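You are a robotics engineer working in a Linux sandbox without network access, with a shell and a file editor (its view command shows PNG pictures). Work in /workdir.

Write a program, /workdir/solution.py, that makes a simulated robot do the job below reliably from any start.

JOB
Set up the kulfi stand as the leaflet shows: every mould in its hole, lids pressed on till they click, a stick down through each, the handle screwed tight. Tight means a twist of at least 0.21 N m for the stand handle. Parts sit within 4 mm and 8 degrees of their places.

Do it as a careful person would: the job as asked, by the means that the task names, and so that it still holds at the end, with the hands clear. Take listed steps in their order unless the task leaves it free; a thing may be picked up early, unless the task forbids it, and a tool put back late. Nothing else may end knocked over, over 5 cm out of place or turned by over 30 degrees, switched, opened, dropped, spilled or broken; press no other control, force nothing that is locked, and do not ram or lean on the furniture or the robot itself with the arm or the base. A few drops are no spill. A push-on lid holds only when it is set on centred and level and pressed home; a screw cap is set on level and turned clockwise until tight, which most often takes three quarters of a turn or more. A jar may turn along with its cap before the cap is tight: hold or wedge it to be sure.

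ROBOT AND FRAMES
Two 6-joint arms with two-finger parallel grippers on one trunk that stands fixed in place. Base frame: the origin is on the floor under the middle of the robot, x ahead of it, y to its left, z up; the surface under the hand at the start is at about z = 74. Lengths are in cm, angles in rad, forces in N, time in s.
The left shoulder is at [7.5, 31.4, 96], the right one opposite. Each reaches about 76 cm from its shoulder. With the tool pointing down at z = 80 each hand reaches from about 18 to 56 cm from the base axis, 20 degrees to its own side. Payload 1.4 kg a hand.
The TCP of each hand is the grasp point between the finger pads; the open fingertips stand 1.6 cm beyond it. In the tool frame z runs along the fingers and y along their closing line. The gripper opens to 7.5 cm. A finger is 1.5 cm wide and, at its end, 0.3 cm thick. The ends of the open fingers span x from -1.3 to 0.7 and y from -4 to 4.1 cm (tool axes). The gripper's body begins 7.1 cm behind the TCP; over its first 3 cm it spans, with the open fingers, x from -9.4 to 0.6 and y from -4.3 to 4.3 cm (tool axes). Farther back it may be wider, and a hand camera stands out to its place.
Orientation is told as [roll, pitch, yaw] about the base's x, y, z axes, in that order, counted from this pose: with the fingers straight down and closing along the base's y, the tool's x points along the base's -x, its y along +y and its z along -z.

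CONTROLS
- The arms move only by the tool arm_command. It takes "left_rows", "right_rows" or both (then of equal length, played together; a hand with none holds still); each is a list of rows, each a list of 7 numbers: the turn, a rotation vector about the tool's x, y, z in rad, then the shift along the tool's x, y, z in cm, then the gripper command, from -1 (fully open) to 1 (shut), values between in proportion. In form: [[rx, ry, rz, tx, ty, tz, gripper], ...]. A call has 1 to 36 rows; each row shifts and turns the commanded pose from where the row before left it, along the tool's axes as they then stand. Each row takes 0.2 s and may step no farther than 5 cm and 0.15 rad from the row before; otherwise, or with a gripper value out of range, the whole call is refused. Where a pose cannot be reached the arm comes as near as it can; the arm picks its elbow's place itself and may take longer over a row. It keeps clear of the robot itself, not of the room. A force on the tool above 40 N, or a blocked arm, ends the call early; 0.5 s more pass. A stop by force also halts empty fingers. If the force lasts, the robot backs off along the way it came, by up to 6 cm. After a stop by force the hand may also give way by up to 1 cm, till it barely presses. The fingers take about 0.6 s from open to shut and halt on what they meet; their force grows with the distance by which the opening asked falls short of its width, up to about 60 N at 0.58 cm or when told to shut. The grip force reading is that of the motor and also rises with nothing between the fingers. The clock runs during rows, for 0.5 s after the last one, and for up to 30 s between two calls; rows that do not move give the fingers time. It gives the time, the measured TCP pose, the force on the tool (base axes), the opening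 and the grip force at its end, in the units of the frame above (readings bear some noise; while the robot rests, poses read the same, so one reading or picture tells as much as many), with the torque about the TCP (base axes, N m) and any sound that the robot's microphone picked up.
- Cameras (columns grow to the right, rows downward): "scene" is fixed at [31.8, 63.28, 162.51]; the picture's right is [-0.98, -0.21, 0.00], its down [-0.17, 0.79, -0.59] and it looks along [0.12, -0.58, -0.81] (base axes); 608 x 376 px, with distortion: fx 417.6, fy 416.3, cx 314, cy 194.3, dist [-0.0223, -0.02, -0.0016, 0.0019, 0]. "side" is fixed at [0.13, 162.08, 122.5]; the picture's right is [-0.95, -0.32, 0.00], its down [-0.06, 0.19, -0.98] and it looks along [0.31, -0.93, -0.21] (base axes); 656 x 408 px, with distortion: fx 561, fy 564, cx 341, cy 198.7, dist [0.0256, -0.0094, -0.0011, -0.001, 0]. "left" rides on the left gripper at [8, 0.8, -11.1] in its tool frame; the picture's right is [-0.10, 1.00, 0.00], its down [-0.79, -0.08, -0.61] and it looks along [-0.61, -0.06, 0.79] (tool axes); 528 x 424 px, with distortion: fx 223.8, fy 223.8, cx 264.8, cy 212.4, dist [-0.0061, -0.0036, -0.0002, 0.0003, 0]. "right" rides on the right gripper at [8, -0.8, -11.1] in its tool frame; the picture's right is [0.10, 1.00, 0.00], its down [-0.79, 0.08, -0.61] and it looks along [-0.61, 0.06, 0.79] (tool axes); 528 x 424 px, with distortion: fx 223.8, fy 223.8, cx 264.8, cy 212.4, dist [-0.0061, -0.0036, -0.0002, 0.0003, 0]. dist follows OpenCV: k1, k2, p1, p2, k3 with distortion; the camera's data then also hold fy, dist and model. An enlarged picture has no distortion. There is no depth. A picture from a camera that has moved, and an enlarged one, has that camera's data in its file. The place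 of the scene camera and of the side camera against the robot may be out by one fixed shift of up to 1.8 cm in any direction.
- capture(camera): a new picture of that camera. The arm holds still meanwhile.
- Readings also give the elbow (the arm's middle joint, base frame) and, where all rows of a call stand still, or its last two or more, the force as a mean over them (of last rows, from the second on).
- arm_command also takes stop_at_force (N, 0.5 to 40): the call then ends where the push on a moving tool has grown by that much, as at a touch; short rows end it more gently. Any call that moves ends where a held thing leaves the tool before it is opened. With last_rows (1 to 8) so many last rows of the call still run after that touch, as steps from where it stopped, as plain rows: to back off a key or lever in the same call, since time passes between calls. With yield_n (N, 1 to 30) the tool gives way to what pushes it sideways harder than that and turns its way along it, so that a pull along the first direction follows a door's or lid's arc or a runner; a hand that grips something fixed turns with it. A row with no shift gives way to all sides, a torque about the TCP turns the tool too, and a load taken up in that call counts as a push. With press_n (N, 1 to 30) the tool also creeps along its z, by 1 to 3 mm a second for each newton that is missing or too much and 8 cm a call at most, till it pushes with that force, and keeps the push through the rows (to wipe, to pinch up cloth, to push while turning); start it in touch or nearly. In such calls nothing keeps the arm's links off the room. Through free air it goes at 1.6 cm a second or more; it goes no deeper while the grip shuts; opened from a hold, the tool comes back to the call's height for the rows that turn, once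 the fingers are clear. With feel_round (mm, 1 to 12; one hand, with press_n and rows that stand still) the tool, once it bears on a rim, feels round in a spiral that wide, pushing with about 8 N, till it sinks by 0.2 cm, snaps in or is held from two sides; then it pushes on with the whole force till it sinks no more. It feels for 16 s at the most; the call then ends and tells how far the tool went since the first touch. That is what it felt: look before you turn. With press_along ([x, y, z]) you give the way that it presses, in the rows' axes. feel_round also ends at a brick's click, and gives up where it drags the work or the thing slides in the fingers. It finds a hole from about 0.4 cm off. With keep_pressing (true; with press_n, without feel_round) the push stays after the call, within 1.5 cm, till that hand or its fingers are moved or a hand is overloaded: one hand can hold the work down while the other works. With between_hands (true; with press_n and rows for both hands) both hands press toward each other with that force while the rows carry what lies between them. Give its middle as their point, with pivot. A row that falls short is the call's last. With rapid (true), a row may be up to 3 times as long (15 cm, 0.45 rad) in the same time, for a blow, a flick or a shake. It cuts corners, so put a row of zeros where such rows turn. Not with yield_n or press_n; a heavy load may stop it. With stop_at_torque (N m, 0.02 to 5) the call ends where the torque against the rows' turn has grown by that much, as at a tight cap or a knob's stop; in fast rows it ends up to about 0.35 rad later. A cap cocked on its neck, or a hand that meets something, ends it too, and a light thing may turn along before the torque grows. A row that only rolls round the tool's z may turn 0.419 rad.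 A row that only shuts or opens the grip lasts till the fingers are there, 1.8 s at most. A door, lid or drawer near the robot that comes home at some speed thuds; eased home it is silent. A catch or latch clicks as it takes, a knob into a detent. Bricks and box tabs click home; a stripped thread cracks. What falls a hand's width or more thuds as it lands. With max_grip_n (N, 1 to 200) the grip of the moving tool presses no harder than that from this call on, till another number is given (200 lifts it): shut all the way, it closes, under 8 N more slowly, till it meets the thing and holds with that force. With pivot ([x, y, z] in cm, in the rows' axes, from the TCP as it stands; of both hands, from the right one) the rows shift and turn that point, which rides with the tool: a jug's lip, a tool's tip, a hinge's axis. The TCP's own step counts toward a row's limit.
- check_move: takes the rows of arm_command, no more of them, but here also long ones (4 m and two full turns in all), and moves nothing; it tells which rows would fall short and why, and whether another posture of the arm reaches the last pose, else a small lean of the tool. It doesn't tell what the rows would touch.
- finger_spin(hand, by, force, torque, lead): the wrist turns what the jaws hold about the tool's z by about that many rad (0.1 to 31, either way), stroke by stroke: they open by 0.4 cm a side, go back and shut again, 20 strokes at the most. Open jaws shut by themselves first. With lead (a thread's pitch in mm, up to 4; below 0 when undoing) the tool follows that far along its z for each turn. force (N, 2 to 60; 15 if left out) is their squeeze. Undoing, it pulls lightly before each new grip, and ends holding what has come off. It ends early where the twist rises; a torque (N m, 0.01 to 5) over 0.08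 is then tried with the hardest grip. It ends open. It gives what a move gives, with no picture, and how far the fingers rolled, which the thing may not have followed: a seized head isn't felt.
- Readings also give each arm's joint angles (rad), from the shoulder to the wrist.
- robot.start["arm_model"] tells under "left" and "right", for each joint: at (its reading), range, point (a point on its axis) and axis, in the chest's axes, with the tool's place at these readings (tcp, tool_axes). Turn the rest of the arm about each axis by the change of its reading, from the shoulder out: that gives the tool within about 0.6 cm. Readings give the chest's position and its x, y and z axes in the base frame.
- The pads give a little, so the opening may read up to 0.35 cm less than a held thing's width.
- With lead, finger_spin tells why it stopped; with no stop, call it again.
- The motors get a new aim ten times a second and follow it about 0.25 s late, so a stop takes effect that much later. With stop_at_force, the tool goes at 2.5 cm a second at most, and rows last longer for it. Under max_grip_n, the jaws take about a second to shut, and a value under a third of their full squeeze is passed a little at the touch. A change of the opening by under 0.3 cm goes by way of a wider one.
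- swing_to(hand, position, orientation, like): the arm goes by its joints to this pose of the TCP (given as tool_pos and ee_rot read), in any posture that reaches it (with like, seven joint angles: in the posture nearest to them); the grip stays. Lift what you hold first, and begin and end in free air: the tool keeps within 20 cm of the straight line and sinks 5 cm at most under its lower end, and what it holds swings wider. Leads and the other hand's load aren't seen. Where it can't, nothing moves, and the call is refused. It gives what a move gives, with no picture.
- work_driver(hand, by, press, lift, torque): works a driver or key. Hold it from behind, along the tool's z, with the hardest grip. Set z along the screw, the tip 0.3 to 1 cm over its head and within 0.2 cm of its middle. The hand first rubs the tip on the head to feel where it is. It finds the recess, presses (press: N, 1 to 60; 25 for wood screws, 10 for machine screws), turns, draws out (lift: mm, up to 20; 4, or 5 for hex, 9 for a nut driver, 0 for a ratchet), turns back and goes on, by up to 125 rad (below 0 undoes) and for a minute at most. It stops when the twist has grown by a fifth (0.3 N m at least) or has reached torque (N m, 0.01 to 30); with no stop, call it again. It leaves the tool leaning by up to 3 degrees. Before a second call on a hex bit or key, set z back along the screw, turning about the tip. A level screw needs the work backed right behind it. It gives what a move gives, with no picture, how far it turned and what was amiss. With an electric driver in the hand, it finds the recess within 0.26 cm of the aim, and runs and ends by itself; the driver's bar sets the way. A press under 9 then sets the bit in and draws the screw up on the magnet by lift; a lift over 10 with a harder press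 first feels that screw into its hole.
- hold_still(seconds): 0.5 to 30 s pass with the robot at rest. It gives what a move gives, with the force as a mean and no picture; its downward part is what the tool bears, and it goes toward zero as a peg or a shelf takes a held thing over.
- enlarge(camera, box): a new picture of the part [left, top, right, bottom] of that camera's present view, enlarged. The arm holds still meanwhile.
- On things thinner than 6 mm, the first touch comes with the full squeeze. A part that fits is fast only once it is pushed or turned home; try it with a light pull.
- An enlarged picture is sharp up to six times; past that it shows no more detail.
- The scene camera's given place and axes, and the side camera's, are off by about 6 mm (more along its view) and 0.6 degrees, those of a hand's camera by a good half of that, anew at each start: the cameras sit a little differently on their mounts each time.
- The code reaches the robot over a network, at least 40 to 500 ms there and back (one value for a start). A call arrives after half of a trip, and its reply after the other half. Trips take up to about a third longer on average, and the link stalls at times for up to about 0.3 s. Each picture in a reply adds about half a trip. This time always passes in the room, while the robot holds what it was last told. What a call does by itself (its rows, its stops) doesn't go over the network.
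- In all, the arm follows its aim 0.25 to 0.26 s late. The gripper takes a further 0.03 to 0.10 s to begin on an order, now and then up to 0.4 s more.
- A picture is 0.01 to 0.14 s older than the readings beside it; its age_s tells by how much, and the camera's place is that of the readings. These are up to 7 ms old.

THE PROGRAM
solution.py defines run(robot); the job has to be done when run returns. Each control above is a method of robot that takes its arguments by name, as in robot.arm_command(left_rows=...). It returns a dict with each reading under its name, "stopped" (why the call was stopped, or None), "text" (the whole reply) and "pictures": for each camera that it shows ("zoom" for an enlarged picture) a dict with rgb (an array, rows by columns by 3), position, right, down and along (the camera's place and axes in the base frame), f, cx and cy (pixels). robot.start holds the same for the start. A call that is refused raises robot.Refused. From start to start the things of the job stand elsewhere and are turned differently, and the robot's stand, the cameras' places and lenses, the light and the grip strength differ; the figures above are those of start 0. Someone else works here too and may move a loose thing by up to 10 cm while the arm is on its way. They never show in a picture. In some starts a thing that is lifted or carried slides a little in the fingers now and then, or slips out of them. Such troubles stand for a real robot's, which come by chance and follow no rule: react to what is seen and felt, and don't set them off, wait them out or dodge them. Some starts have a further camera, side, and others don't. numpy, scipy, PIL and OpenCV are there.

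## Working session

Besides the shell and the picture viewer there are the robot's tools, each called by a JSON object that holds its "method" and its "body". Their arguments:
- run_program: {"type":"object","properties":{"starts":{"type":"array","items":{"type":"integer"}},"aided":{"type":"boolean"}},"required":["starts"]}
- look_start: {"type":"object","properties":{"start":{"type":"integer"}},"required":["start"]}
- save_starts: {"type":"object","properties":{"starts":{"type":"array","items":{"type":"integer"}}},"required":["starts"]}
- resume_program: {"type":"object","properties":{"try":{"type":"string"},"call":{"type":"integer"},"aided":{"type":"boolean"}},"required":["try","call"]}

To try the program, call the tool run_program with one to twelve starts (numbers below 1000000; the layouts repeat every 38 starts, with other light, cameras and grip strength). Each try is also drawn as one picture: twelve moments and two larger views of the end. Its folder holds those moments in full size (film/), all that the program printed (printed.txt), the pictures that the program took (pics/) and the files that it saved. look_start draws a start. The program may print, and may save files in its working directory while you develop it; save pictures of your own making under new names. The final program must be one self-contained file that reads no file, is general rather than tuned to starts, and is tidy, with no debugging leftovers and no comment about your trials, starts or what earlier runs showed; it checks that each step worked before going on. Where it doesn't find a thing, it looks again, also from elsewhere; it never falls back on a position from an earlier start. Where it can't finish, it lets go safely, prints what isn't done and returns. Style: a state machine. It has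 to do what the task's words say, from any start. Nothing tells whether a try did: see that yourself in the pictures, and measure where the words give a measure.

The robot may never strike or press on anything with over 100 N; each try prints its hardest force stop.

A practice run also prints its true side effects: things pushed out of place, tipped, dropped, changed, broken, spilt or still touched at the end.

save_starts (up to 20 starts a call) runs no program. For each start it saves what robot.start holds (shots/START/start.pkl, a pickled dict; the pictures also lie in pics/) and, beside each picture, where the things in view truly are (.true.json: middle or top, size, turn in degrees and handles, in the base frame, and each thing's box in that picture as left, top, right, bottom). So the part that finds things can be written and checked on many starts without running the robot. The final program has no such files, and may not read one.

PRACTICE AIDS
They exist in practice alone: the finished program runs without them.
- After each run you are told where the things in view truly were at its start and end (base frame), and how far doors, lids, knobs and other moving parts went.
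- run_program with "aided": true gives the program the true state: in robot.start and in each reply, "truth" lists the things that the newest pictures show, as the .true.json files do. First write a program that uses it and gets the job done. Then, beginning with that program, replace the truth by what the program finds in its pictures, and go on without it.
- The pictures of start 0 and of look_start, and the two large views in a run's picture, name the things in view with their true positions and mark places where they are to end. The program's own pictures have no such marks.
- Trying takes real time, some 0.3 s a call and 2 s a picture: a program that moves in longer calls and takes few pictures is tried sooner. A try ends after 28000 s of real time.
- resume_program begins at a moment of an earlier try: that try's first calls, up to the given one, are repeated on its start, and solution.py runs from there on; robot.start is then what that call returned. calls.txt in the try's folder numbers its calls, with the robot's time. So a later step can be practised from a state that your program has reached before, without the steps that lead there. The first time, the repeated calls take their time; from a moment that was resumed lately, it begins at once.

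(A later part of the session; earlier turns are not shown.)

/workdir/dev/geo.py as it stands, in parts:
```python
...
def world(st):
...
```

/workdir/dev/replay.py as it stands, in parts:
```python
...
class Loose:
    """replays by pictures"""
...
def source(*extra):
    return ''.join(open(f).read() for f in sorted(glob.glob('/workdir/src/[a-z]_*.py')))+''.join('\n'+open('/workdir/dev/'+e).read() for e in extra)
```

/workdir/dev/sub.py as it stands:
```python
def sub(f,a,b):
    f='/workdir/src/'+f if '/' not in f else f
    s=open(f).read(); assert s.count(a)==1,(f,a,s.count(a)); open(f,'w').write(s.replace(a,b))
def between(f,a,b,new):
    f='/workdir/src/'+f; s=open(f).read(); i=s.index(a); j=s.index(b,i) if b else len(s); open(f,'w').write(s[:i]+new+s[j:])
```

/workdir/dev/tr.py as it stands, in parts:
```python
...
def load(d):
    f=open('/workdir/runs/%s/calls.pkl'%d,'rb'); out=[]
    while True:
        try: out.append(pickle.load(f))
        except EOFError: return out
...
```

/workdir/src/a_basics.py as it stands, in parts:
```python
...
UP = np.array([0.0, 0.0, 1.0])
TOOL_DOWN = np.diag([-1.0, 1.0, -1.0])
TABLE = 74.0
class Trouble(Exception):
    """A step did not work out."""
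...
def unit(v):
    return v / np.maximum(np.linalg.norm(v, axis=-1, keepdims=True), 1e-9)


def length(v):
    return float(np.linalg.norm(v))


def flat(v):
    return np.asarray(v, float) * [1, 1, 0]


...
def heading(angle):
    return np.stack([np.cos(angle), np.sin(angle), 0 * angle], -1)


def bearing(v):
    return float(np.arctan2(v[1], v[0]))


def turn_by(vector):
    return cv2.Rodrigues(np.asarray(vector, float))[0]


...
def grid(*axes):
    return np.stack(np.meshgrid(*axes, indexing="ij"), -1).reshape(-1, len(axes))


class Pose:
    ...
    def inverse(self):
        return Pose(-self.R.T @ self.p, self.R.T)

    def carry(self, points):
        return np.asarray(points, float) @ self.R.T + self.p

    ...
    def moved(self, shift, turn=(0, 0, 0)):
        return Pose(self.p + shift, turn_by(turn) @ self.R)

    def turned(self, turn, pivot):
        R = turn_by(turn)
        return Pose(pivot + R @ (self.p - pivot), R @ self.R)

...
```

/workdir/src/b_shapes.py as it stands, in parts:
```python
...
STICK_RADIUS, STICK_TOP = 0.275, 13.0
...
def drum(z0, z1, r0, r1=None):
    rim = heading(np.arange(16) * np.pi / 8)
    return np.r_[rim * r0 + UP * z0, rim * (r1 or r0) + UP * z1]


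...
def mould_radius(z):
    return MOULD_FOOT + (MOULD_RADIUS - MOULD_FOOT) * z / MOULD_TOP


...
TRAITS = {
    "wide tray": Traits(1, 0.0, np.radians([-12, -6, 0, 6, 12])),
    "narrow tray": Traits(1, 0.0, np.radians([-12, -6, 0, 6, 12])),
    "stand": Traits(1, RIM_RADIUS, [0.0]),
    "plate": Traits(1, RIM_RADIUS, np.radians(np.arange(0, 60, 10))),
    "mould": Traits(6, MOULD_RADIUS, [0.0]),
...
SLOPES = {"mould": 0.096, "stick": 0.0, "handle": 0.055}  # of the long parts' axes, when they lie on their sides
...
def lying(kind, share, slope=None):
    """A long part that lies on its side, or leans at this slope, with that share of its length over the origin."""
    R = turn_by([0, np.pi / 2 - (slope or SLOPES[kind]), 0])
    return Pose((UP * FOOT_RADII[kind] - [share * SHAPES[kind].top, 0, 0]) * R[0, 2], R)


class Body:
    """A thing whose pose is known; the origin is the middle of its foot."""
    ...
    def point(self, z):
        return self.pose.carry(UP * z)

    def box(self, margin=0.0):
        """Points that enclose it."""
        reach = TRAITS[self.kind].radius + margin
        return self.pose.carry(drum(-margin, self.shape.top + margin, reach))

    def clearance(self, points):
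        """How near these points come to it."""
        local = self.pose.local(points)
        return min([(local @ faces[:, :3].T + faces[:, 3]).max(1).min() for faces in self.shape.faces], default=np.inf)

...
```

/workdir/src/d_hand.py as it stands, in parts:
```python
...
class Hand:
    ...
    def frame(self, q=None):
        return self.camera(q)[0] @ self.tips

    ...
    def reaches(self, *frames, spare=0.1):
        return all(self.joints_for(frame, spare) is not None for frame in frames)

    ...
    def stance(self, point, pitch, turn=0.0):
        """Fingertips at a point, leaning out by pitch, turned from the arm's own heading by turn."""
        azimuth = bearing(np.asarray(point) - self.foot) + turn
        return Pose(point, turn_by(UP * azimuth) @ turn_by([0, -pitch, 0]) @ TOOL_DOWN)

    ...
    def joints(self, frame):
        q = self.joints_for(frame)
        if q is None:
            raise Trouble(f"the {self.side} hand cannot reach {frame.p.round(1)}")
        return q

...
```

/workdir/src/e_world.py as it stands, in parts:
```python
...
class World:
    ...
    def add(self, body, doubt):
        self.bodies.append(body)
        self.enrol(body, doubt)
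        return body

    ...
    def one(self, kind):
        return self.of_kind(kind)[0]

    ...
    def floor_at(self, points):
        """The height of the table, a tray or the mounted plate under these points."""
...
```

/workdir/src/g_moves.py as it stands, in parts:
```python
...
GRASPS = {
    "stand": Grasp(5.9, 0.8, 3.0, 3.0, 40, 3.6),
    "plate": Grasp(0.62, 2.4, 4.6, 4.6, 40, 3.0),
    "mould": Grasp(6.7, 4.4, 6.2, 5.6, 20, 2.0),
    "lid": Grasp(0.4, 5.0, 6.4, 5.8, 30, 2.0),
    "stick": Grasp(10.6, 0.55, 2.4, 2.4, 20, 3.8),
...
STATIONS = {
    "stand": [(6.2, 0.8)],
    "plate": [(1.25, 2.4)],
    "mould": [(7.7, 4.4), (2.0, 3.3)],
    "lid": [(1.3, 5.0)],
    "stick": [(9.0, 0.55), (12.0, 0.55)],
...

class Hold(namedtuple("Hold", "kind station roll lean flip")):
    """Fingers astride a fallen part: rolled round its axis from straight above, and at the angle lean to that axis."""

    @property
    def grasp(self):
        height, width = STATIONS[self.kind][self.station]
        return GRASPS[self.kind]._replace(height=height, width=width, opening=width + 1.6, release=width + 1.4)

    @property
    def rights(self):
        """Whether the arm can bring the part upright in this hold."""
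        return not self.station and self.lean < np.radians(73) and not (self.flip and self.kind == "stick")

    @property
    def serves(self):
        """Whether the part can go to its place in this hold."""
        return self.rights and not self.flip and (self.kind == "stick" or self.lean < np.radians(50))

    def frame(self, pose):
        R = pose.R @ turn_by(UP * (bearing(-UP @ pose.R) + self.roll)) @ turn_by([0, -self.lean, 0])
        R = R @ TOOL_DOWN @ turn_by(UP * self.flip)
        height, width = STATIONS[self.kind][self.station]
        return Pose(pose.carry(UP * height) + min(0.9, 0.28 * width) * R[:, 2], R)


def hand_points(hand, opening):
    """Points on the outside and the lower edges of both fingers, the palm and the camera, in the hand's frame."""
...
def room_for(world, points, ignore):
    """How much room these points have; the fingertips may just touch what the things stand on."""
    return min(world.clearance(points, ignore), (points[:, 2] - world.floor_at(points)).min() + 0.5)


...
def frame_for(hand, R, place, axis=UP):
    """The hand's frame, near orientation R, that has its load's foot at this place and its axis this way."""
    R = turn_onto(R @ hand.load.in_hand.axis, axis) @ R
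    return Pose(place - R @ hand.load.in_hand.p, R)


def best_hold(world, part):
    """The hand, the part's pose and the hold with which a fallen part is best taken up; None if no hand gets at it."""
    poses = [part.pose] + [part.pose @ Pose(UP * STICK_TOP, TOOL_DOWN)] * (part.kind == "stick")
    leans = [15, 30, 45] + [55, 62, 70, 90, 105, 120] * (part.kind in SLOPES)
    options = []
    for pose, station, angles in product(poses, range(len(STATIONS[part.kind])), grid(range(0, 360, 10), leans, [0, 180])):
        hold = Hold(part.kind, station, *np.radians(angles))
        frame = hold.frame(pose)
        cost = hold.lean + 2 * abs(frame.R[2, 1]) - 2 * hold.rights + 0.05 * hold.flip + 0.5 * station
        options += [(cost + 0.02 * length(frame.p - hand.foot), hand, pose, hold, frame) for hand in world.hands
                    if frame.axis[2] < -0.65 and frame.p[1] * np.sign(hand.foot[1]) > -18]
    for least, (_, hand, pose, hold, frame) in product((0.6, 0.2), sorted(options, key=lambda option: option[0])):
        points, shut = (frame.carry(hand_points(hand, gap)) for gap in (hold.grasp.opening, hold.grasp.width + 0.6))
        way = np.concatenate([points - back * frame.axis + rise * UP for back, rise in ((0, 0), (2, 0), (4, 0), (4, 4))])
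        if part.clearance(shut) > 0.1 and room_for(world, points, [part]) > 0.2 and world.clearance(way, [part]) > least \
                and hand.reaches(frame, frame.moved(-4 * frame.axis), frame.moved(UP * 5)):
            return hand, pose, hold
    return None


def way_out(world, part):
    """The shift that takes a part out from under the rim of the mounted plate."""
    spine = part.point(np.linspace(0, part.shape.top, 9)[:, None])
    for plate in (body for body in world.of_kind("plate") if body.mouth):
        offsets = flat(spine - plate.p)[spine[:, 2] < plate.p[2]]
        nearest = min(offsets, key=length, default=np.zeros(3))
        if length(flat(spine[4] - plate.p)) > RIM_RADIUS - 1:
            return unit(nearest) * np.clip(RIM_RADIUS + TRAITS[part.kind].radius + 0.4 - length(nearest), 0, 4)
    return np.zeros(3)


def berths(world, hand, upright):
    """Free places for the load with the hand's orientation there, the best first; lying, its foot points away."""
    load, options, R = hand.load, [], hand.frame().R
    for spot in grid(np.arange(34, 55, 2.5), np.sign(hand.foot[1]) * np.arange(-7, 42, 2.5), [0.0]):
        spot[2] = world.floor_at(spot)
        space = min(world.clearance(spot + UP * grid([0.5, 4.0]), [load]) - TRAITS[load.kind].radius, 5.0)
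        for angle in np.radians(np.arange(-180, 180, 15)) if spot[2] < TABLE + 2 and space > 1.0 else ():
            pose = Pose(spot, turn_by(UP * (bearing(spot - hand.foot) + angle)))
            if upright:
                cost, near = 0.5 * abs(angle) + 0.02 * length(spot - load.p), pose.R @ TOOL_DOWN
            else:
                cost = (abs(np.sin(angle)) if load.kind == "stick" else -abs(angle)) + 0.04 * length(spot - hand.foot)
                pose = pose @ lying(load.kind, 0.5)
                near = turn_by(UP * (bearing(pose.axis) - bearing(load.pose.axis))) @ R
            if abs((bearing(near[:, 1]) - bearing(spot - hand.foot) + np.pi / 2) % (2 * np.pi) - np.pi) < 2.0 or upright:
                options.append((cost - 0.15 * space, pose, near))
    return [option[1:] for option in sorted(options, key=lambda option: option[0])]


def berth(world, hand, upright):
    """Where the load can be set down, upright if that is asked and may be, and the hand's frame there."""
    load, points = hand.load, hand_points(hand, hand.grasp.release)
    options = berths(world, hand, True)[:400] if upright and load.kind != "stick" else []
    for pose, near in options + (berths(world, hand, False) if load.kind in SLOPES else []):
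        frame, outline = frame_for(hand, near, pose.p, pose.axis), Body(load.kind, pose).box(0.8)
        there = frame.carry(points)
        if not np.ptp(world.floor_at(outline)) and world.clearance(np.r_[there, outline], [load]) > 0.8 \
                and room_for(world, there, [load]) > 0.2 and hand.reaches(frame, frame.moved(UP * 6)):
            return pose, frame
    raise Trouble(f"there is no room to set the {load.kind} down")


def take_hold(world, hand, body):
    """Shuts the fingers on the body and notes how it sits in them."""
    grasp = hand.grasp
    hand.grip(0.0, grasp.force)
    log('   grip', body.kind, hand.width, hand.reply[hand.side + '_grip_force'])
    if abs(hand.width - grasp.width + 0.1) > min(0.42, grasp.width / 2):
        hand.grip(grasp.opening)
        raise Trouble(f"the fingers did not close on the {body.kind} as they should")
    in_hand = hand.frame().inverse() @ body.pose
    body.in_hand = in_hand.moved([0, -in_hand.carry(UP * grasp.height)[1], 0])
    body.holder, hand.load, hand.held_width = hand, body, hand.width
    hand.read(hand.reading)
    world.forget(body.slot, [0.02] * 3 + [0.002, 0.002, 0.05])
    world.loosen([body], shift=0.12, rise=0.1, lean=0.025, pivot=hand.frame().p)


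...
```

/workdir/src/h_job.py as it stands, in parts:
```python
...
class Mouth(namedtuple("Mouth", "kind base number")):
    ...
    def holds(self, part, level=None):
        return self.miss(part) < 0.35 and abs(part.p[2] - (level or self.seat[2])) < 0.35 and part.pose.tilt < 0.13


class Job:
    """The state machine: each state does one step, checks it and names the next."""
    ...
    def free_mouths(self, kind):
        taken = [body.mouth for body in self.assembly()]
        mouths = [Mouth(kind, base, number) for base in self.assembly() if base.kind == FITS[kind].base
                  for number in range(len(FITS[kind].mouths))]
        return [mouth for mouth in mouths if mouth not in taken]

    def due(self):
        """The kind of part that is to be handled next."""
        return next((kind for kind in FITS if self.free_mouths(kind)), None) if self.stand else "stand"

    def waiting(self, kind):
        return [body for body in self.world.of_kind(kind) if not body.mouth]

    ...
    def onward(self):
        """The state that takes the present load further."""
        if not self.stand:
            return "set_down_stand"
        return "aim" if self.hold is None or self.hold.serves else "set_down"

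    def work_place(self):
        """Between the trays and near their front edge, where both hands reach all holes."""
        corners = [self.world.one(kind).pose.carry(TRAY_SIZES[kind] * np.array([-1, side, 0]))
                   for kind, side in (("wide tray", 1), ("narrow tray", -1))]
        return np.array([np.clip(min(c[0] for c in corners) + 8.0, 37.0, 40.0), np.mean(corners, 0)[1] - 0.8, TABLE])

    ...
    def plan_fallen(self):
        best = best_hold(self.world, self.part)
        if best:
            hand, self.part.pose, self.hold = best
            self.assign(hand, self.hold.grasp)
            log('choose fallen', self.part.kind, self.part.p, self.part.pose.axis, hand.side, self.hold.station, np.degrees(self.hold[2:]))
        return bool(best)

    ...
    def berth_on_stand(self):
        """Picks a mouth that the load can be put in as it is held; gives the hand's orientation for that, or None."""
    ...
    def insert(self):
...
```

```bash
cd /workdir; cat > dev/cover.py <<'EOF'
import sys,os,pickle,time; sys.path.insert(0,'/workdir/dev')
from replay import *
s=int(sys.argv[1]); kind=sys.argv[2]; N=int(sys.argv[3]); MODE=sys.argv[4]; V='v' in sys.argv
def log(*a): pass
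exec(source())
np.set_printoptions(precision=1,suppress=True,linewidth=200)
robot=Loose(f'/workdir/runs/010_start{s}')
def setup():
    job=Job(robot); B,E,T=pickle.load(open(f'/tmp/mock/{s}.pkl','rb'))
    for k,p,R in B: job.world.add(Body(k,Pose(p,R)),[0.1]*3+[0.01]*3)
    for h,e,t in zip(job.world.hands,E,T): h.errors=e; h.tips=Pose(*t)
    w=job.world; job.stand=w.one('stand'); job.stand.pose=Pose(job.work_place())
    while True:
        k=job.due()
        if k==kind and len(job.waiting(k))<=(3 if k not in('handle','plate') else 1): break
        p=min(job.waiting(k),key=lambda b:b.p[1] if k=='mould' else b.p[0]); m=max(job.free_mouths(k),key=lambda m:length(m.p-(job.right if k=='lid' else job.left).foot)); p.pose=Pose(m.seat); p.mouth=m
    return job
job=setup(); w=job.world; part=job.waiting(kind)[0]; rng=np.random.default_rng(1); ok=0; n=0; S=job.stand.p; grips=[]
def radius(z): return {'mould':mould_radius(z),'stick':0.275+0*z,'handle':np.where(z<1.9,1.0,np.where(z<7.8,0.48,1.5)),'lid':2.5+0*z}[kind]
side={'handle':-1,'lid':-1}.get(kind,1)
while n<N:
    part.holder=part.in_hand=None; job.left.load=job.right.load=None; a=rng.uniform(-np.pi,np.pi); out=heading(np.array(side*rng.uniform(0.3,2.3)))
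    z=np.linspace(0,part.shape.top,14)
    if MODE=='lean':
        t=rng.uniform(0.2,0.9); foot=S+out*(8.6+5.4*np.tan(t)+radius(5.4/np.cos(t))/np.cos(t)); foot[2]=w.floor_at(foot)
        part.pose=Pose(foot,turn_by(UP*(bearing(-out)+rng.uniform(-.3,.3))))@lying(kind,0,np.pi/2-t)
    else:
        spot=S+out*rng.uniform(9,14) if MODE in('near','stand') else np.array([rng.uniform(30,54),rng.uniform(*{"handle":(-25,20)}.get(kind,(-5,42))),0]); spot[2]=w.floor_at(spot)
        part.pose=Pose(spot,turn_by(UP*a))@(lying(kind,0.5) if MODE!='stand' else Pose())
        axis=part.point(z[:,None]); low=axis[:,2]<S[2]+6
        if (np.linalg.norm(flat(axis-S),axis=1)-radius(z))[low].min()<8.6: continue
        fl=w.floor_at(axis+0)
        if MODE!='stand' and np.ptp(fl)>0:
            if fl[0]==fl[-1]: continue
            e=np.argmax(fl!=fl[0]); low_end=0 if fl[0]<fl[-1] else -1; d=abs(z[e]-z[low_end])
            if d<part.shape.top/2: part.pose=part.pose.moved(UP*(fl.max()-spot[2]))
            else: part.pose=part.pose.moved(UP*(fl.min()-spot[2])); p0=part.point(z[low_end]); part.pose=part.pose.turned(np.cross(unit(flat(axis[-1-low_end]-p0)),UP)*1.2/d,p0)
        if MODE=='stand' and np.ptp(w.floor_at(part.pose.carry(drum(0,0,float(radius(np.array(0.)))))))>0: continue
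    axis=part.point(z[:,None])
    if min(w.clearance(p[None],[part])-r for p,r in zip(axis,radius(z)))<-0.3 or axis[:,0].min()<27: continue
    n+=1; t=time.time(); job.part=part; out='%s %s '%(part.point(part.shape.top/2)-S,part.pose.axis); good=False
    for rep in range(4):
        job.hold=None
        if not part.fallen and any(map(job.plan,sorted(w.hands,key=lambda h:length(part.p-h.foot)))): out+='pick'; good=True; break
        if not job.plan_fallen(): out+='NO HOLD'; break
        h=job.hand; f=job.hold.frame(part.pose); h.q=h.joints(f); part.in_hand=f.inverse()@part.pose; h.load=part; part.holder=h
        out+='%s%d %s '%(h.side[0],job.hold.station,np.degrees(job.hold[2:]))
        try:
            if job.onward()=='aim' and job.berth_on_stand() is not None: out+='aim'; good=True; break
            pose,f=berth(w,h,job.hold.rights); out+='-> %s tilt %.0f | '%(pose.p,np.degrees(pose.tilt))
            part.pose=pose; part.holder=part.in_hand=h.load=None
        except Trouble as e: out+='FAIL '+str(e); break
    ok+=good; grips.append(rep+1)
    if V or not good: print(out,'%.1fs'%(time.time()-t),flush=True)
print(kind,MODE,ok,'/',n,'grips',np.bincount(grips)[1:])
EOF
export OMP_NUM_THREADS=1; (timeout 560 python dev/cover.py 0 mould 14 near v; timeout 200 python dev/cover.py 0 mould 10 lean v) > /tmp/c1.txt 2>&1 & (timeout 560 python dev/cover.py 0 handle 20 near v) > /tmp/c2.txt 2>&1; wait; cat /tmp/c1.txt /tmp/c2.txt
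```

```text
[-2.7 11.4  1.8] [-1.  -0.2  0.1] NO HOLD 1.9s
[-2.1 11.5  1.8] [-1.   0.2  0.1] l0 [  0.  45. 180.] -> [41.5 23.  75.2] tilt 0 | pick 2.4s
[11.3  8.1  1.8] [ 0.2 -1.   0.1] l0 [  0. 120.   0.] -> [34.1 33.6 76.5] tilt 84 | l0 [ 0. 45.  0.] aim 3.0s
[-0.2 13.3  3. ] [-0.9 -0.4  0.1] l0 [ 20.  55. 180.] -> [43.3 24.9 76.5] tilt 84 | l0 [  0.  45. 180.] -> [41.5 23.  75.2] tilt 0 | pick 4.0s
[ 3.1 12.4  1.8] [1.  0.1 0.1] l0 [  0. 105.   0.] -> [33.9 42.4 76.5] tilt 84 | l0 [ 0. 45.  0.] aim 1.3s
[10.1  8.2  1.8] [-0.2  1.   0.1] l0 [350.  70.   0.] -> [41.5 23.  75.2] tilt 0 | pick 0.7s
[11.6  3.8  1.8] [ 0.1 -1.   0.1] NO HOLD 3.2s
[ 5.  10.8  2.4] [-0.8  0.6  0.2] l0 [  0.  30. 180.] -> [36.5 23.  75.2] tilt 0 | pick 2.3s
[-1.  13.6  3. ] [-1.  -0.2  0.1] l0 [  0.  45. 180.] -> [41.5 23.  75.2] tilt 0 | pick 1.9s
[12.   5.4  1.8] [-0.5  0.9  0.1] l0 [ 10.  70. 180.] -> [43.3 22.1 76.5] tilt 84 | l0 [  0.  45. 180.] -> [41.5 23.  75.2] tilt 0 | pick 5.5s
[ 0.3 12.9  2.8] [-0.6  0.7  0.3] l0 [  0.  30. 180.] -> [36.5 23.  75.2] tilt 0 | pick 1.5s
[-5.1 11.5  2.5] [0.8 0.5 0.3] l0 [ 0. 70.  0.] -> [41.5 23.  75.2] tilt 0 | pick 0.7s
[-3.4 12.4  2.5] [-1.   0.2  0.3] l0 [  0.  30. 180.] -> [36.5 23.  75.2] tilt 0 | pick 1.1s
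[10.8  6.6  1.8] [-0.6  0.8  0.1] l1 [ 10.  55. 180.] -> [43.3 22.1 76.5] tilt 84 | l0 [  0.  45. 180.] -> [41.5 23.  75.2] tilt 0 | pick 2.9s
mould near 12 / 14 grips [2 9 3]
[-6.2  9.1  4.6] [ 0.2 -0.2  1. ] l0 [ 0. 15.  0.] aim 0.2s
[ 5.5 12.6  5.3] [-0.3 -0.6  0.7] l0 [  0.  15. 180.] -> [39.  23.  75.2] tilt 0 | pick 0.6s
[12.4  4.5  4.2] [-0.6 -0.2  0.7] l0 [  0.  15. 180.] -> [39.  23.  75.2] tilt 0 | pick 1.2s
[-3.4 10.8  4.6] [ 0.1 -0.4  0.9] l0 [ 0. 15.  0.] aim 0.1s
[ 4.8 10.   4.6] [-0.2 -0.3  0.9] l0 [ 0. 15.  0.] aim 0.2s
[8.3 8.6 4.5] [-0.2 -0.5  0.9] l0 [  0.  15. 180.] -> [39.  23.  75.2] tilt 0 | pick 0.7s
[-2.5 11.9  5.6] [ 0.  -0.5  0.8] l0 [ 0. 15.  0.] aim 0.2s
[-7.9  9.1  4.4] [ 0.2 -0.5  0.8] l0 [ 0. 15.  0.] aim 0.2s
[-2.9 12.2  5.6] [ 0.3 -0.5  0.8] l0 [ 0. 15.  0.] aim 0.2s
[ 2.  11.7  5.7] [-0.2 -0.4  0.9] l0 [ 0. 15.  0.] aim 0.2s
mould lean 10 / 10 grips [7 3]
[ 8.7 -9.3  2. ] [-0.3 -0.9  0.2] r0 [  0.  30. 180.] FAIL there is no room to set the handle down 10.4s
[ -2.1 -11.5   2.5] [-1.   0.2  0.1] r0 [ 0. 45.  0.] aim 0.2s
[11.2 -8.   1.9] [ 0.2 -1.   0.2] r0 [  0.  30. 180.] FAIL there is no room to set the handle down 10.1s
[  2.5 -11.    2.1] [-0.9 -0.2  0.2] l0 [ 0. 30.  0.] aim 0.2s
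[ -0.2 -13.3   2.5] [-0.9 -0.4  0.1] r0 [  0.  45. 180.] -> [ 38.6 -39.3  75. ] tilt 87 | r0 [  0.  55. 180.] -> [ 38.6 -39.3  75. ] tilt 87 | r0 [  0.  55. 180.] -> [ 38.6 -39.3  75. ] tilt 87 | r0 [  0.  55. 180.] -> [ 38.6 -39.3  75. ] tilt 87 |  30.5s
[ 9.  -9.6  2. ] [ 0.8  0.5 -0.1] r0 [ 10. 120.   0.] -> [ 37.7 -35.1  76.2] tilt 87 | r0 [ 0. 45.  0.] aim 4.5s
[  3.1 -12.4   2.5] [1.  0.1 0.1] r0 [10. 90.  0.] -> [ 37.8 -25.9  76.2] tilt 87 | r0 [ 0. 45.  0.] aim 2.9s
[11.9 -5.9  1.3] [-0.4 -0.9  0.1] r0 [  0.  45. 180.] -> [ 38.6 -39.3  75. ] tilt 87 | r0 [  0.  55. 180.] -> [ 38.6 -39.3  75. ] tilt 87 | r0 [  0.  55. 180.] -> [ 38.6 -39.3  75. ] tilt 87 | r0 [  0.  55. 180.] -> [ 38.6 -39.3  75. ] tilt 87 |  31.0s
[ -5.3 -10.    2.2] [-0.6  0.8 -0.1] l1 [340.  62. 180.] -> [43.8 30.6 76.2] tilt 87 | l0 [  0.  45. 180.] -> [43.8 30.6 76.2] tilt 87 | l0 [  0.  45. 180.] -> [43.8 30.6 76.2] tilt 87 | l0 [  0.  45. 180.] -> [43.8 30.6 76.2] tilt 87 |  22.2s
[11.6 -3.8  1.3] [ 0.2 -1.   0.1] r0 [  0.  45. 180.] -> [ 38.6 -39.3  75. ] tilt 87 | r0 [  0.  55. 180.] -> [ 38.6 -39.3  75. ] tilt 87 | r0 [  0.  55. 180.] -> [ 38.6 -39.3  75. ] tilt 87 | r0 [  0.  55. 180.] -> [ 38.6 -39.3  75. ] tilt 87 |  31.5s
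[ -1.  -13.6   2.5] [-1.  -0.2  0.1] r0 [  0.  45. 180.] -> [ 38.6 -39.3  75. ] tilt 87 | r0 [  0.  55. 180.] -> [ 38.6 -39.3  75. ] tilt 87 | r0 [  0.  55. 180.] -> [ 38.6 -39.3  75. ] tilt 87 | r0 [  0.  55. 180.] -> [ 38.6 -39.3  75. ] tilt 87 |  32.4s
[ -5.9 -10.7   2.4] [-0.5  0.9 -0.2] l1 [340.  62. 180.] -> [43.8 30.6 76.2] tilt 87 | l0 [  0.  45. 180.] -> [43.8 30.6 76.2] tilt 87 | l0 [  0.  45. 180.] -> [43.8 30.6 76.2] tilt 87 | l0 [  0.  45. 180.] -> [43.8 30.6 76.2] tilt 87 |  21.8s
[ 8.7 -6.7  1.3] [0.4 0.9 0.1] r1 [ 10. 120.   0.] -> [ 37.7 -35.1  76.2] tilt 87 | r0 [ 0. 45.  0.] aim 2.1s
[ 8.8 -9.3  1.3] [-0.9 -0.4  0.1] r1 [350.  55. 180.] -> [ 38.6 -39.3  75. ] tilt 87 | r0 [  0.  55. 180.] -> [ 38.6 -39.3  75. ] tilt 87 | r0 [  0.  55. 180.] -> [ 38.6 -39.3  75. ] tilt 87 | r0 [  0.  55. 180.] -> [ 38.6 -39.3  75. ] tilt 87 |  24.3s
[ 9.2 -5.8  1.3] [0.3 0.9 0.1] r1 [ 10. 120.   0.] -> [ 37.7 -35.1  76.2] tilt 87 | r0 [ 0. 45.  0.] aim 2.4s
[ -0.8 -11.2   2.4] [ 0.8 -0.5  0.3] r0 [ 0. 55.  0.] -> [ 36.5 -10.5  75.2] tilt 0 | pick 1.2s
[ 7.9 -6.8  1.3] [-0.8 -0.6  0.1] r1 [340.  70. 180.] -> [ 38.6 -39.3  75. ] tilt 87 | r0 [  0.  55. 180.] -> [ 38.6 -39.3  75. ] tilt 87 | r0 [  0.  55. 180.] -> [ 38.6 -39.3  75. ] tilt 87 | r0 [  0.  55. 180.] -> [ 38.6 -39.3  75. ] tilt 87 |  26.0s
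[ -3.6 -12.5   2.5] [-1.   0.2  0.1] r0 [ 0. 45.  0.] aim 0.2s
[ 9.  -9.7  1.3] [-1.   0.   0.1] r1 [340.  62. 180.] -> [ 38.6 -39.3  75. ] tilt 87 | r0 [  0.  55. 180.] -> [ 38.6 -39.3  75. ] tilt 87 | r0 [  0.  55. 180.] -> [ 38.6 -39.3  75. ] tilt 87 | r0 [  0.  55. 180.] -> [ 38.6 -39.3  75. ] tilt 87 |  24.2s
[ 8.7 -8.   1.3] [-0.7 -0.7  0.1] r1 [340.  55. 180.] -> [ 38.6 -39.3  75. ] tilt 87 | r0 [  0.  55. 180.] -> [ 38.6 -39.3  75. ] tilt 87 | r0 [  0.  55. 180.] -> [ 38.6 -39.3  75. ] tilt 87 | r0 [  0.  55. 180.] -> [ 38.6 -39.3  75. ] tilt 87 |  20.7s
handle near 8 / 20 grips [ 5  5  0 10]
```

```bash
cd /workdir; cat > /tmp/e2.py <<'EOF'
import sys; sys.path.insert(0,'/workdir/dev')
from sub import *
f='g_moves.py'
sub(f,'''"kind station roll lean flip")):
    """Fingers astride a fallen part: rolled round its axis from straight above, and at the angle lean to that axis."""
''','''"kind station ease roll lean flip")):
    """Fingers astride a fallen part: rolled round its axis from straight above, and at the angle lean to that axis.

    With less ease they open less and reach less far round it.
    """
''')
sub(f,'''        return GRASPS[self.kind]._replace(height=height, width=width, opening=width + 1.6, release=width + 1.4)''',
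'''        return GRASPS[self.kind]._replace(height=height, width=width, opening=width + 0.4 + 1.2 * self.ease, release=width + 1.4)''')
sub(f,'min(0.9, 0.28 * width)','min(0.9 * self.ease, 0.28 * width)')
between(f,'def best_hold','def way_out','''def holds(world, part, ease):
    """Hands, poses of the part and holds that come at it from above, the best first; a stick has two heads."""
    poses = [part.pose] + [part.pose @ Pose(UP * STICK_TOP, TOOL_DOWN)] * (part.kind == "stick")
    leans = [15, 30, 45] + [55, 62, 70, 80, 90, 105, 120] * (part.kind in SLOPES)
    options = []
    for pose, station, angles in product(poses, range(len(STATIONS[part.kind])), grid(range(0, 360, 10), leans, [0, 180])):
        hold = Hold(part.kind, station, ease, *np.radians(angles))
        frame = hold.frame(pose)
        cost = hold.lean + 2 * abs(frame.R[2, 1]) - 2 * hold.rights + 0.2 * hold.flip + 0.5 * station
        options += [(cost + 0.02 * length(frame.p - hand.foot), hand, pose, hold) for hand in world.hands
                    if frame.axis[2] < -0.65 and frame.p[1] * np.sign(hand.foot[1]) > -18]
    return [option[1:] for option in sorted(options, key=lambda option: option[0])]


def best_hold(world, part):
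    """The hand, the part's pose and the hold with which a fallen part is best taken up; None if no hand gets at it."""
    for ease, least in ((1.0, 0.6), (0.5, 0.15)):
        for hand, pose, hold in holds(world, part, ease):
            frame = hold.frame(pose)
            points, shut = (frame.carry(hand_points(hand, gap)) for gap in (hold.grasp.opening, hold.grasp.width + 0.6))
            way = [points - back * frame.axis + rise * UP for back, rise in ((0, 0), (2, 0), (4, 0), (4, 4))]
            if part.clearance(shut) > 0.1 and room_for(world, points, [part]) > 0.2 \\
                    and world.clearance(np.concatenate(way), [part]) > least \\
                    and hand.reaches(frame, frame.moved(-4 * frame.axis), frame.moved(UP * 5)):
                return hand, pose, hold
    return None


''')
between(f,'def berths','def take_hold','''def berths(world, hand, upright):
    """Free places for the load with the hand's orientation there, the best first; lying, its foot should point away."""
    load, options, R = hand.load, [], hand.frame().R
    for spot in grid(np.arange(34, 55, 3.0), np.sign(hand.foot[1]) * np.arange(-7, 42, 3.0), [0.0]):
        spot[2] = world.floor_at(spot)
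        space = min(world.clearance(spot + UP * grid([0.5, 4.0]), [load]) - TRAITS[load.kind].radius, 5.0)
        for turn in np.radians(np.arange(-105, 106, 21)) if spot[2] < TABLE + 2 and space > 1.0 else ():
            pose, near = Pose(spot), hand.stance(spot, 0.0, turn).R
            cost = 0.5 * abs(turn) + 0.02 * length(spot - load.p)
            if not upright:
                yaw = turn_by(UP * (bearing(near[:, 1]) - bearing(R[:, 1])))
                pose, near = Pose(spot, turn_by(UP * bearing(yaw @ load.pose.axis))) @ lying(load.kind, 0.5), yaw @ R
                outward = pose.axis @ unit(flat(spot - hand.foot))
                cost = 2 * (-abs(outward) if load.kind == "stick" else outward) + 0.04 * length(spot - hand.foot)
            options.append((cost - 0.15 * space, pose, near))
    return [option[1:] for option in sorted(options, key=lambda option: option[0])]


def berth(world, hand, upright):
    """Where the load can be set down, upright if that is asked and may be, and the hand's frame there."""
    load, points = hand.load, hand_points(hand, hand.grasp.release)
    options = berths(world, hand, True) if upright and load.kind != "stick" else []
    for pose, near in options + (berths(world, hand, False) if load.kind in SLOPES else []):
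        frame, outline = frame_for(hand, near, pose.p, pose.axis), Body(load.kind, pose).box(0.8)
        there = frame.carry(points)
        if not np.ptp(world.floor_at(outline)) and world.clearance(np.r_[there, outline], [load]) > 0.8 \\
                and room_for(world, there, [load]) > 0.2 and hand.reaches(frame, frame.moved(UP * 6)):
            return pose, frame
    raise Trouble(f"there is no room to set the {load.kind} down")


''')
sub('h_job.py','self.hold.station, np.degrees(self.hold[2:]))','self.hold.station, self.hold.ease, np.degrees(self.hold[3:]))')
sub('/workdir/dev/cover.py',"out+='%s%d %s '%(h.side[0],job.hold.station,np.degrees(job.hold[2:]))","out+='%s%d%s %s '%(h.side[0],job.hold.station,'t'*(job.hold.ease<1),np.degrees(job.hold[3:]))")
EOF
python /tmp/e2.py; export OMP_NUM_THREADS=1; (timeout 300 python dev/cover.py 0 mould 30 near; timeout 260 python dev/cover.py 0 stick 16 near v) > /tmp/c1.txt 2>&1 & (timeout 560 python dev/cover.py 0 handle 20 near v) > /tmp/c2.txt 2>&1; wait; cat /tmp/c1.txt /tmp/c2.txt
```

```text
mould near 30 / 30 grips [ 1 26  0  3]
[6.7 8.9 0.3] [-0.9  0.3  0. ] l0 [ 0. 90.  0.] -> [29.2 36.6 75.5] tilt 90 | l0 [ 0. 62.  0.] aim 1.1s
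[ 5.2 10.5  1.1] [-0.5  0.9  0.1] l0 [  0.  55. 180.] -> [40.1 17.8 75.5] tilt 90 | l0 [  0.  55. 180.] -> [40.1 17.8 75.5] tilt 90 | l0 [  0.  55. 180.] -> [40.1 17.8 75.5] tilt 90 | l0 [  0.  55. 180.] -> [40.1 17.8 75.5] tilt 90 |  2.4s
[-2.7 11.4  0.3] [-1.  -0.2  0. ] l0 [  0.  45. 180.] -> [43.2 18.  75.5] tilt 90 | l0 [350.  70.   0.] aim 0.9s
[-2.1 11.5  0.3] [-1.   0.2  0. ] l0t [350. 105.   0.] -> [27.9 22.2 75.5] tilt 90 | l0 [  0.  55. 180.] -> [40.1 17.8 75.5] tilt 90 | l0 [  0.  55. 180.] -> [40.1 17.8 75.5] tilt 90 | l0 [  0.  55. 180.] -> [40.1 17.8 75.5] tilt 90 |  4.7s
[11.3  8.   1. ] [ 0.2 -1.  -0.1] l0 [350.  70.   0.] aim 0.3s
[ 2.4 11.   0.3] [-1.  -0.2  0. ] l0t [ 0. 90.  0.] -> [29.2 36.6 75.5] tilt 90 | l0 [ 0. 62.  0.] aim 2.7s
[-0.2 13.3  1.5] [-0.9 -0.4  0. ] l1 [ 0. 45.  0.] -> [40.  -4.6 75.5] tilt 90 | l0 [ 0. 45.  0.] aim 1.1s
[ 3.1 12.4  0.3] [1.  0.1 0. ] NO HOLD 3.8s
[-4.5 11.5  1.2] [-0.6 -0.8 -0.1] l0 [ 0. 45.  0.] aim 0.2s
[10.1  8.2  0.9] [-0.2  1.   0.1] l0 [ 0. 45.  0.] aim 0.2s
[11.9  5.9  0.3] [-0.4 -0.9  0. ] l0 [  0.  70. 180.] -> [40.1 17.8 75.5] tilt 90 | l0 [  0.  55. 180.] -> [40.1 17.8 75.5] tilt 90 | l0 [  0.  55. 180.] -> [40.1 17.8 75.5] tilt 90 | l0 [  0.  55. 180.] -> [40.1 17.8 75.5] tilt 90 |  2.7s
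[11.6  3.8  0.3] [ 0.2 -1.   0. ] l0 [  0.  62. 180.] -> [40.1 17.8 75.5] tilt 90 | l0 [  0.  55. 180.] -> [40.1 17.8 75.5] tilt 90 | l0 [  0.  55. 180.] -> [40.1 17.8 75.5] tilt 90 | l0 [  0.  55. 180.] -> [40.1 17.8 75.5] tilt 90 |  2.8s
[ 5.  10.9  1. ] [-0.8  0.6  0.1] l1 [  0.  45. 180.] -> [46.5 28.8 75.5] tilt 90 | l0 [  0.  45. 180.] -> [43.2 18.  75.5] tilt 90 | l0 [350.  70.   0.] aim 2.2s
[-1.  13.6  1.5] [-1.  -0.2  0. ] l0 [  0.  45. 180.] -> [43.2 18.  75.5] tilt 90 | l0 [350.  70.   0.] aim 0.9s
[12.   5.4  0.3] [-0.5  0.9  0. ] l0 [  0.  55. 180.] -> [40.1 17.8 75.5] tilt 90 | l0 [  0.  55. 180.] -> [40.1 17.8 75.5] tilt 90 | l0 [  0.  55. 180.] -> [40.1 17.8 75.5] tilt 90 | l0 [  0.  55. 180.] -> [40.1 17.8 75.5] tilt 90 |  3.0s
[ 0.1 13.   1.4] [-0.7  0.7  0.2] l0 [  0.  45. 180.] -> [43.2 18.  75.5] tilt 90 | l0 [350.  70.   0.] aim 1.1s
stick near 10 / 16 grips [4 6 1 5]
[ 8.7 -9.3  2. ] [-0.3 -0.9  0.2] r0 [  0.  30. 180.] -> [ 43.  -11.   75.2] tilt 0 | pick 6.3s
[ -2.1 -11.5   2.5] [-1.   0.2  0.1] r0 [ 0. 45.  0.] aim 0.2s
[11.2 -8.   1.9] [ 0.2 -1.   0.2] r0 [ 0. 45.  0.] aim 0.2s
[  2.5 -11.    2.1] [-0.9 -0.2  0.2] l0 [ 0. 30.  0.] aim 0.2s
[ -0.2 -13.3   2.5] [-0.9 -0.4  0.1] l0 [ 0. 45.  0.] aim 0.2s
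[ 9.  -9.6  2. ] [ 0.8  0.5 -0.1] r0 [ 10. 120.   0.] -> [ 38.5 -33.6  76.2] tilt 87 | r0 [ 0. 45.  0.] aim 3.1s
[  3.1 -12.4   2.5] [1.  0.1 0.1] r0 [10. 90.  0.] -> [ 38.1 -24.3  76.2] tilt 87 | r0 [ 0. 45.  0.] aim 2.3s
[11.9 -5.9  1.3] [-0.4 -0.9  0.1] r0 [  0.  45. 180.] -> [ 37.  -11.   75.2] tilt 0 | pick 8.4s
[ -5.3 -10.    2.2] [-0.6  0.8 -0.1] r1 [340.  90.   0.] -> [ 38.3 -24.4  76.2] tilt 87 | r0 [ 0. 45.  0.] aim 0.8s
[11.6 -3.8  1.3] [ 0.2 -1.   0.1] r0 [ 0. 55.  0.] -> [52. -2. 74.] tilt 0 | pick 0.6s
[ -1.  -13.6   2.5] [-1.  -0.2  0.1] l0 [ 0. 45.  0.] aim 0.2s
[ -5.9 -10.7   2.4] [-0.5  0.9 -0.2] r1 [350. 105.   0.] -> [ 38.2 -24.4  76.2] tilt 87 | r0 [ 0. 45.  0.] aim 0.7s
[ 8.7 -6.7  1.3] [0.4 0.9 0.1] r1 [ 10. 120.   0.] -> [ 38.3 -33.6  76.2] tilt 87 | r0 [ 0. 45.  0.] aim 1.2s
[ 8.8 -9.3  1.3] [-0.9 -0.4  0.1] r1 [350.  55. 180.] -> [ 38.6 -39.3  75. ] tilt 87 | r0 [  0.  55. 180.] -> [ 37. -41.  74.] tilt 0 | pick 6.7s
[ 9.2 -5.8  1.3] [0.3 0.9 0.1] r1 [ 10. 120.   0.] -> [ 38.3 -33.6  76.2] tilt 87 | r0 [ 0. 45.  0.] aim 1.3s
[ -0.8 -11.2   2.4] [ 0.8 -0.5  0.3] r0 [ 0. 55.  0.] -> [ 37.  -11.   75.2] tilt 0 | pick 0.8s
[ 7.9 -6.8  1.3] [-0.8 -0.6  0.1] r1 [340.  70. 180.] -> [ 38.6 -39.2  75. ] tilt 87 | r0 [  0.  55. 180.] -> [ 37. -41.  74.] tilt 0 | pick 7.1s
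[ -3.6 -12.5   2.5] [-1.   0.2  0.1] r0 [ 0. 45.  0.] aim 0.2s
[ 9.  -9.7  1.3] [-1.   0.   0.1] r1 [  0.  80. 180.] -> [ 38.6 -39.3  75. ] tilt 87 | r0 [  0.  55. 180.] -> [ 37. -41.  74.] tilt 0 | pick 6.6s
[ 8.7 -8.   1.3] [-0.7 -0.7  0.1] r1 [340.  55. 180.] -> [ 38.6 -39.2  75. ] tilt 87 | r0 [  0.  55. 180.] -> [ 37. -41.  74.] tilt 0 | pick 6.9s
handle near 20 / 20 grips [ 6 10  4]
```

```bash
cd /workdir; cat > /tmp/e3.py <<'EOF'
import sys; sys.path.insert(0,'/workdir/dev')
from sub import *
f='g_moves.py'
sub(f,'''        space = min(world.clearance(spot + UP * grid([0.5, 4.0]), [load]) - TRAITS[load.kind].radius, 5.0)
''','''        space = min(world.clearance(spot + UP * grid([0.5, 4.0]), [load]) - TRAITS[load.kind].radius, 5.0 if upright else 12.0)
''')
EOF
python /tmp/e3.py; export OMP_NUM_THREADS=1; (timeout 260 python dev/cover.py 0 stick 20 near; timeout 260 python dev/cover.py 5 stick 20 free ) > /tmp/c1.txt 2>&1 & (timeout 160 python dev/cover.py 5 mould 20 free;timeout 160 python dev/cover.py 5 mould 20 stand; timeout 160 python dev/cover.py 12 lid 20 stand; timeout 100 python dev/cover.py 12 handle 10 stand) > /tmp/c2.txt 2>&1; wait; cat /tmp/c1.txt /tmp/c2.txt
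```

```text
[ 3.1 12.4  0.3] [1.  0.1 0. ] NO HOLD 4.0s
stick near 19 / 20 grips [ 6 13  1]
stick free 20 / 20 grips [ 8 12]
[12.1  7.4  1.8] [ 0.4 -0.9  0.1] l0 [ 0. 90.  0.] -> [34.5 21.7 76.5] tilt 84 | l0 [ 0. 90.  0.] -> [34.5 21.7 76.5] tilt 84 | l0 [ 0. 90.  0.] -> [34.5 21.7 76.5] tilt 84 | l0 [ 0. 90.  0.] -> [34.5 21.7 76.5] tilt 84 |  2.9s
Traceback (most recent call last):
  File "/workdir/dev/cover.py", line 31, in <module>
    if (np.linalg.norm(flat(axis-S),axis=1)-radius(z))[low].min()<8.6: continue
       ~~~~~~~~~~~~~~~~~~~~~~~~~~~~~~~~~~~~~~~~~~~~~~~~~~~~~~~~^^
ValueError: zero-size array to reduction operation minimum which has no identity
mould stand 20 / 20 grips [20]
lid stand 20 / 20 grips [20]
handle stand 10 / 10 grips [10]
```

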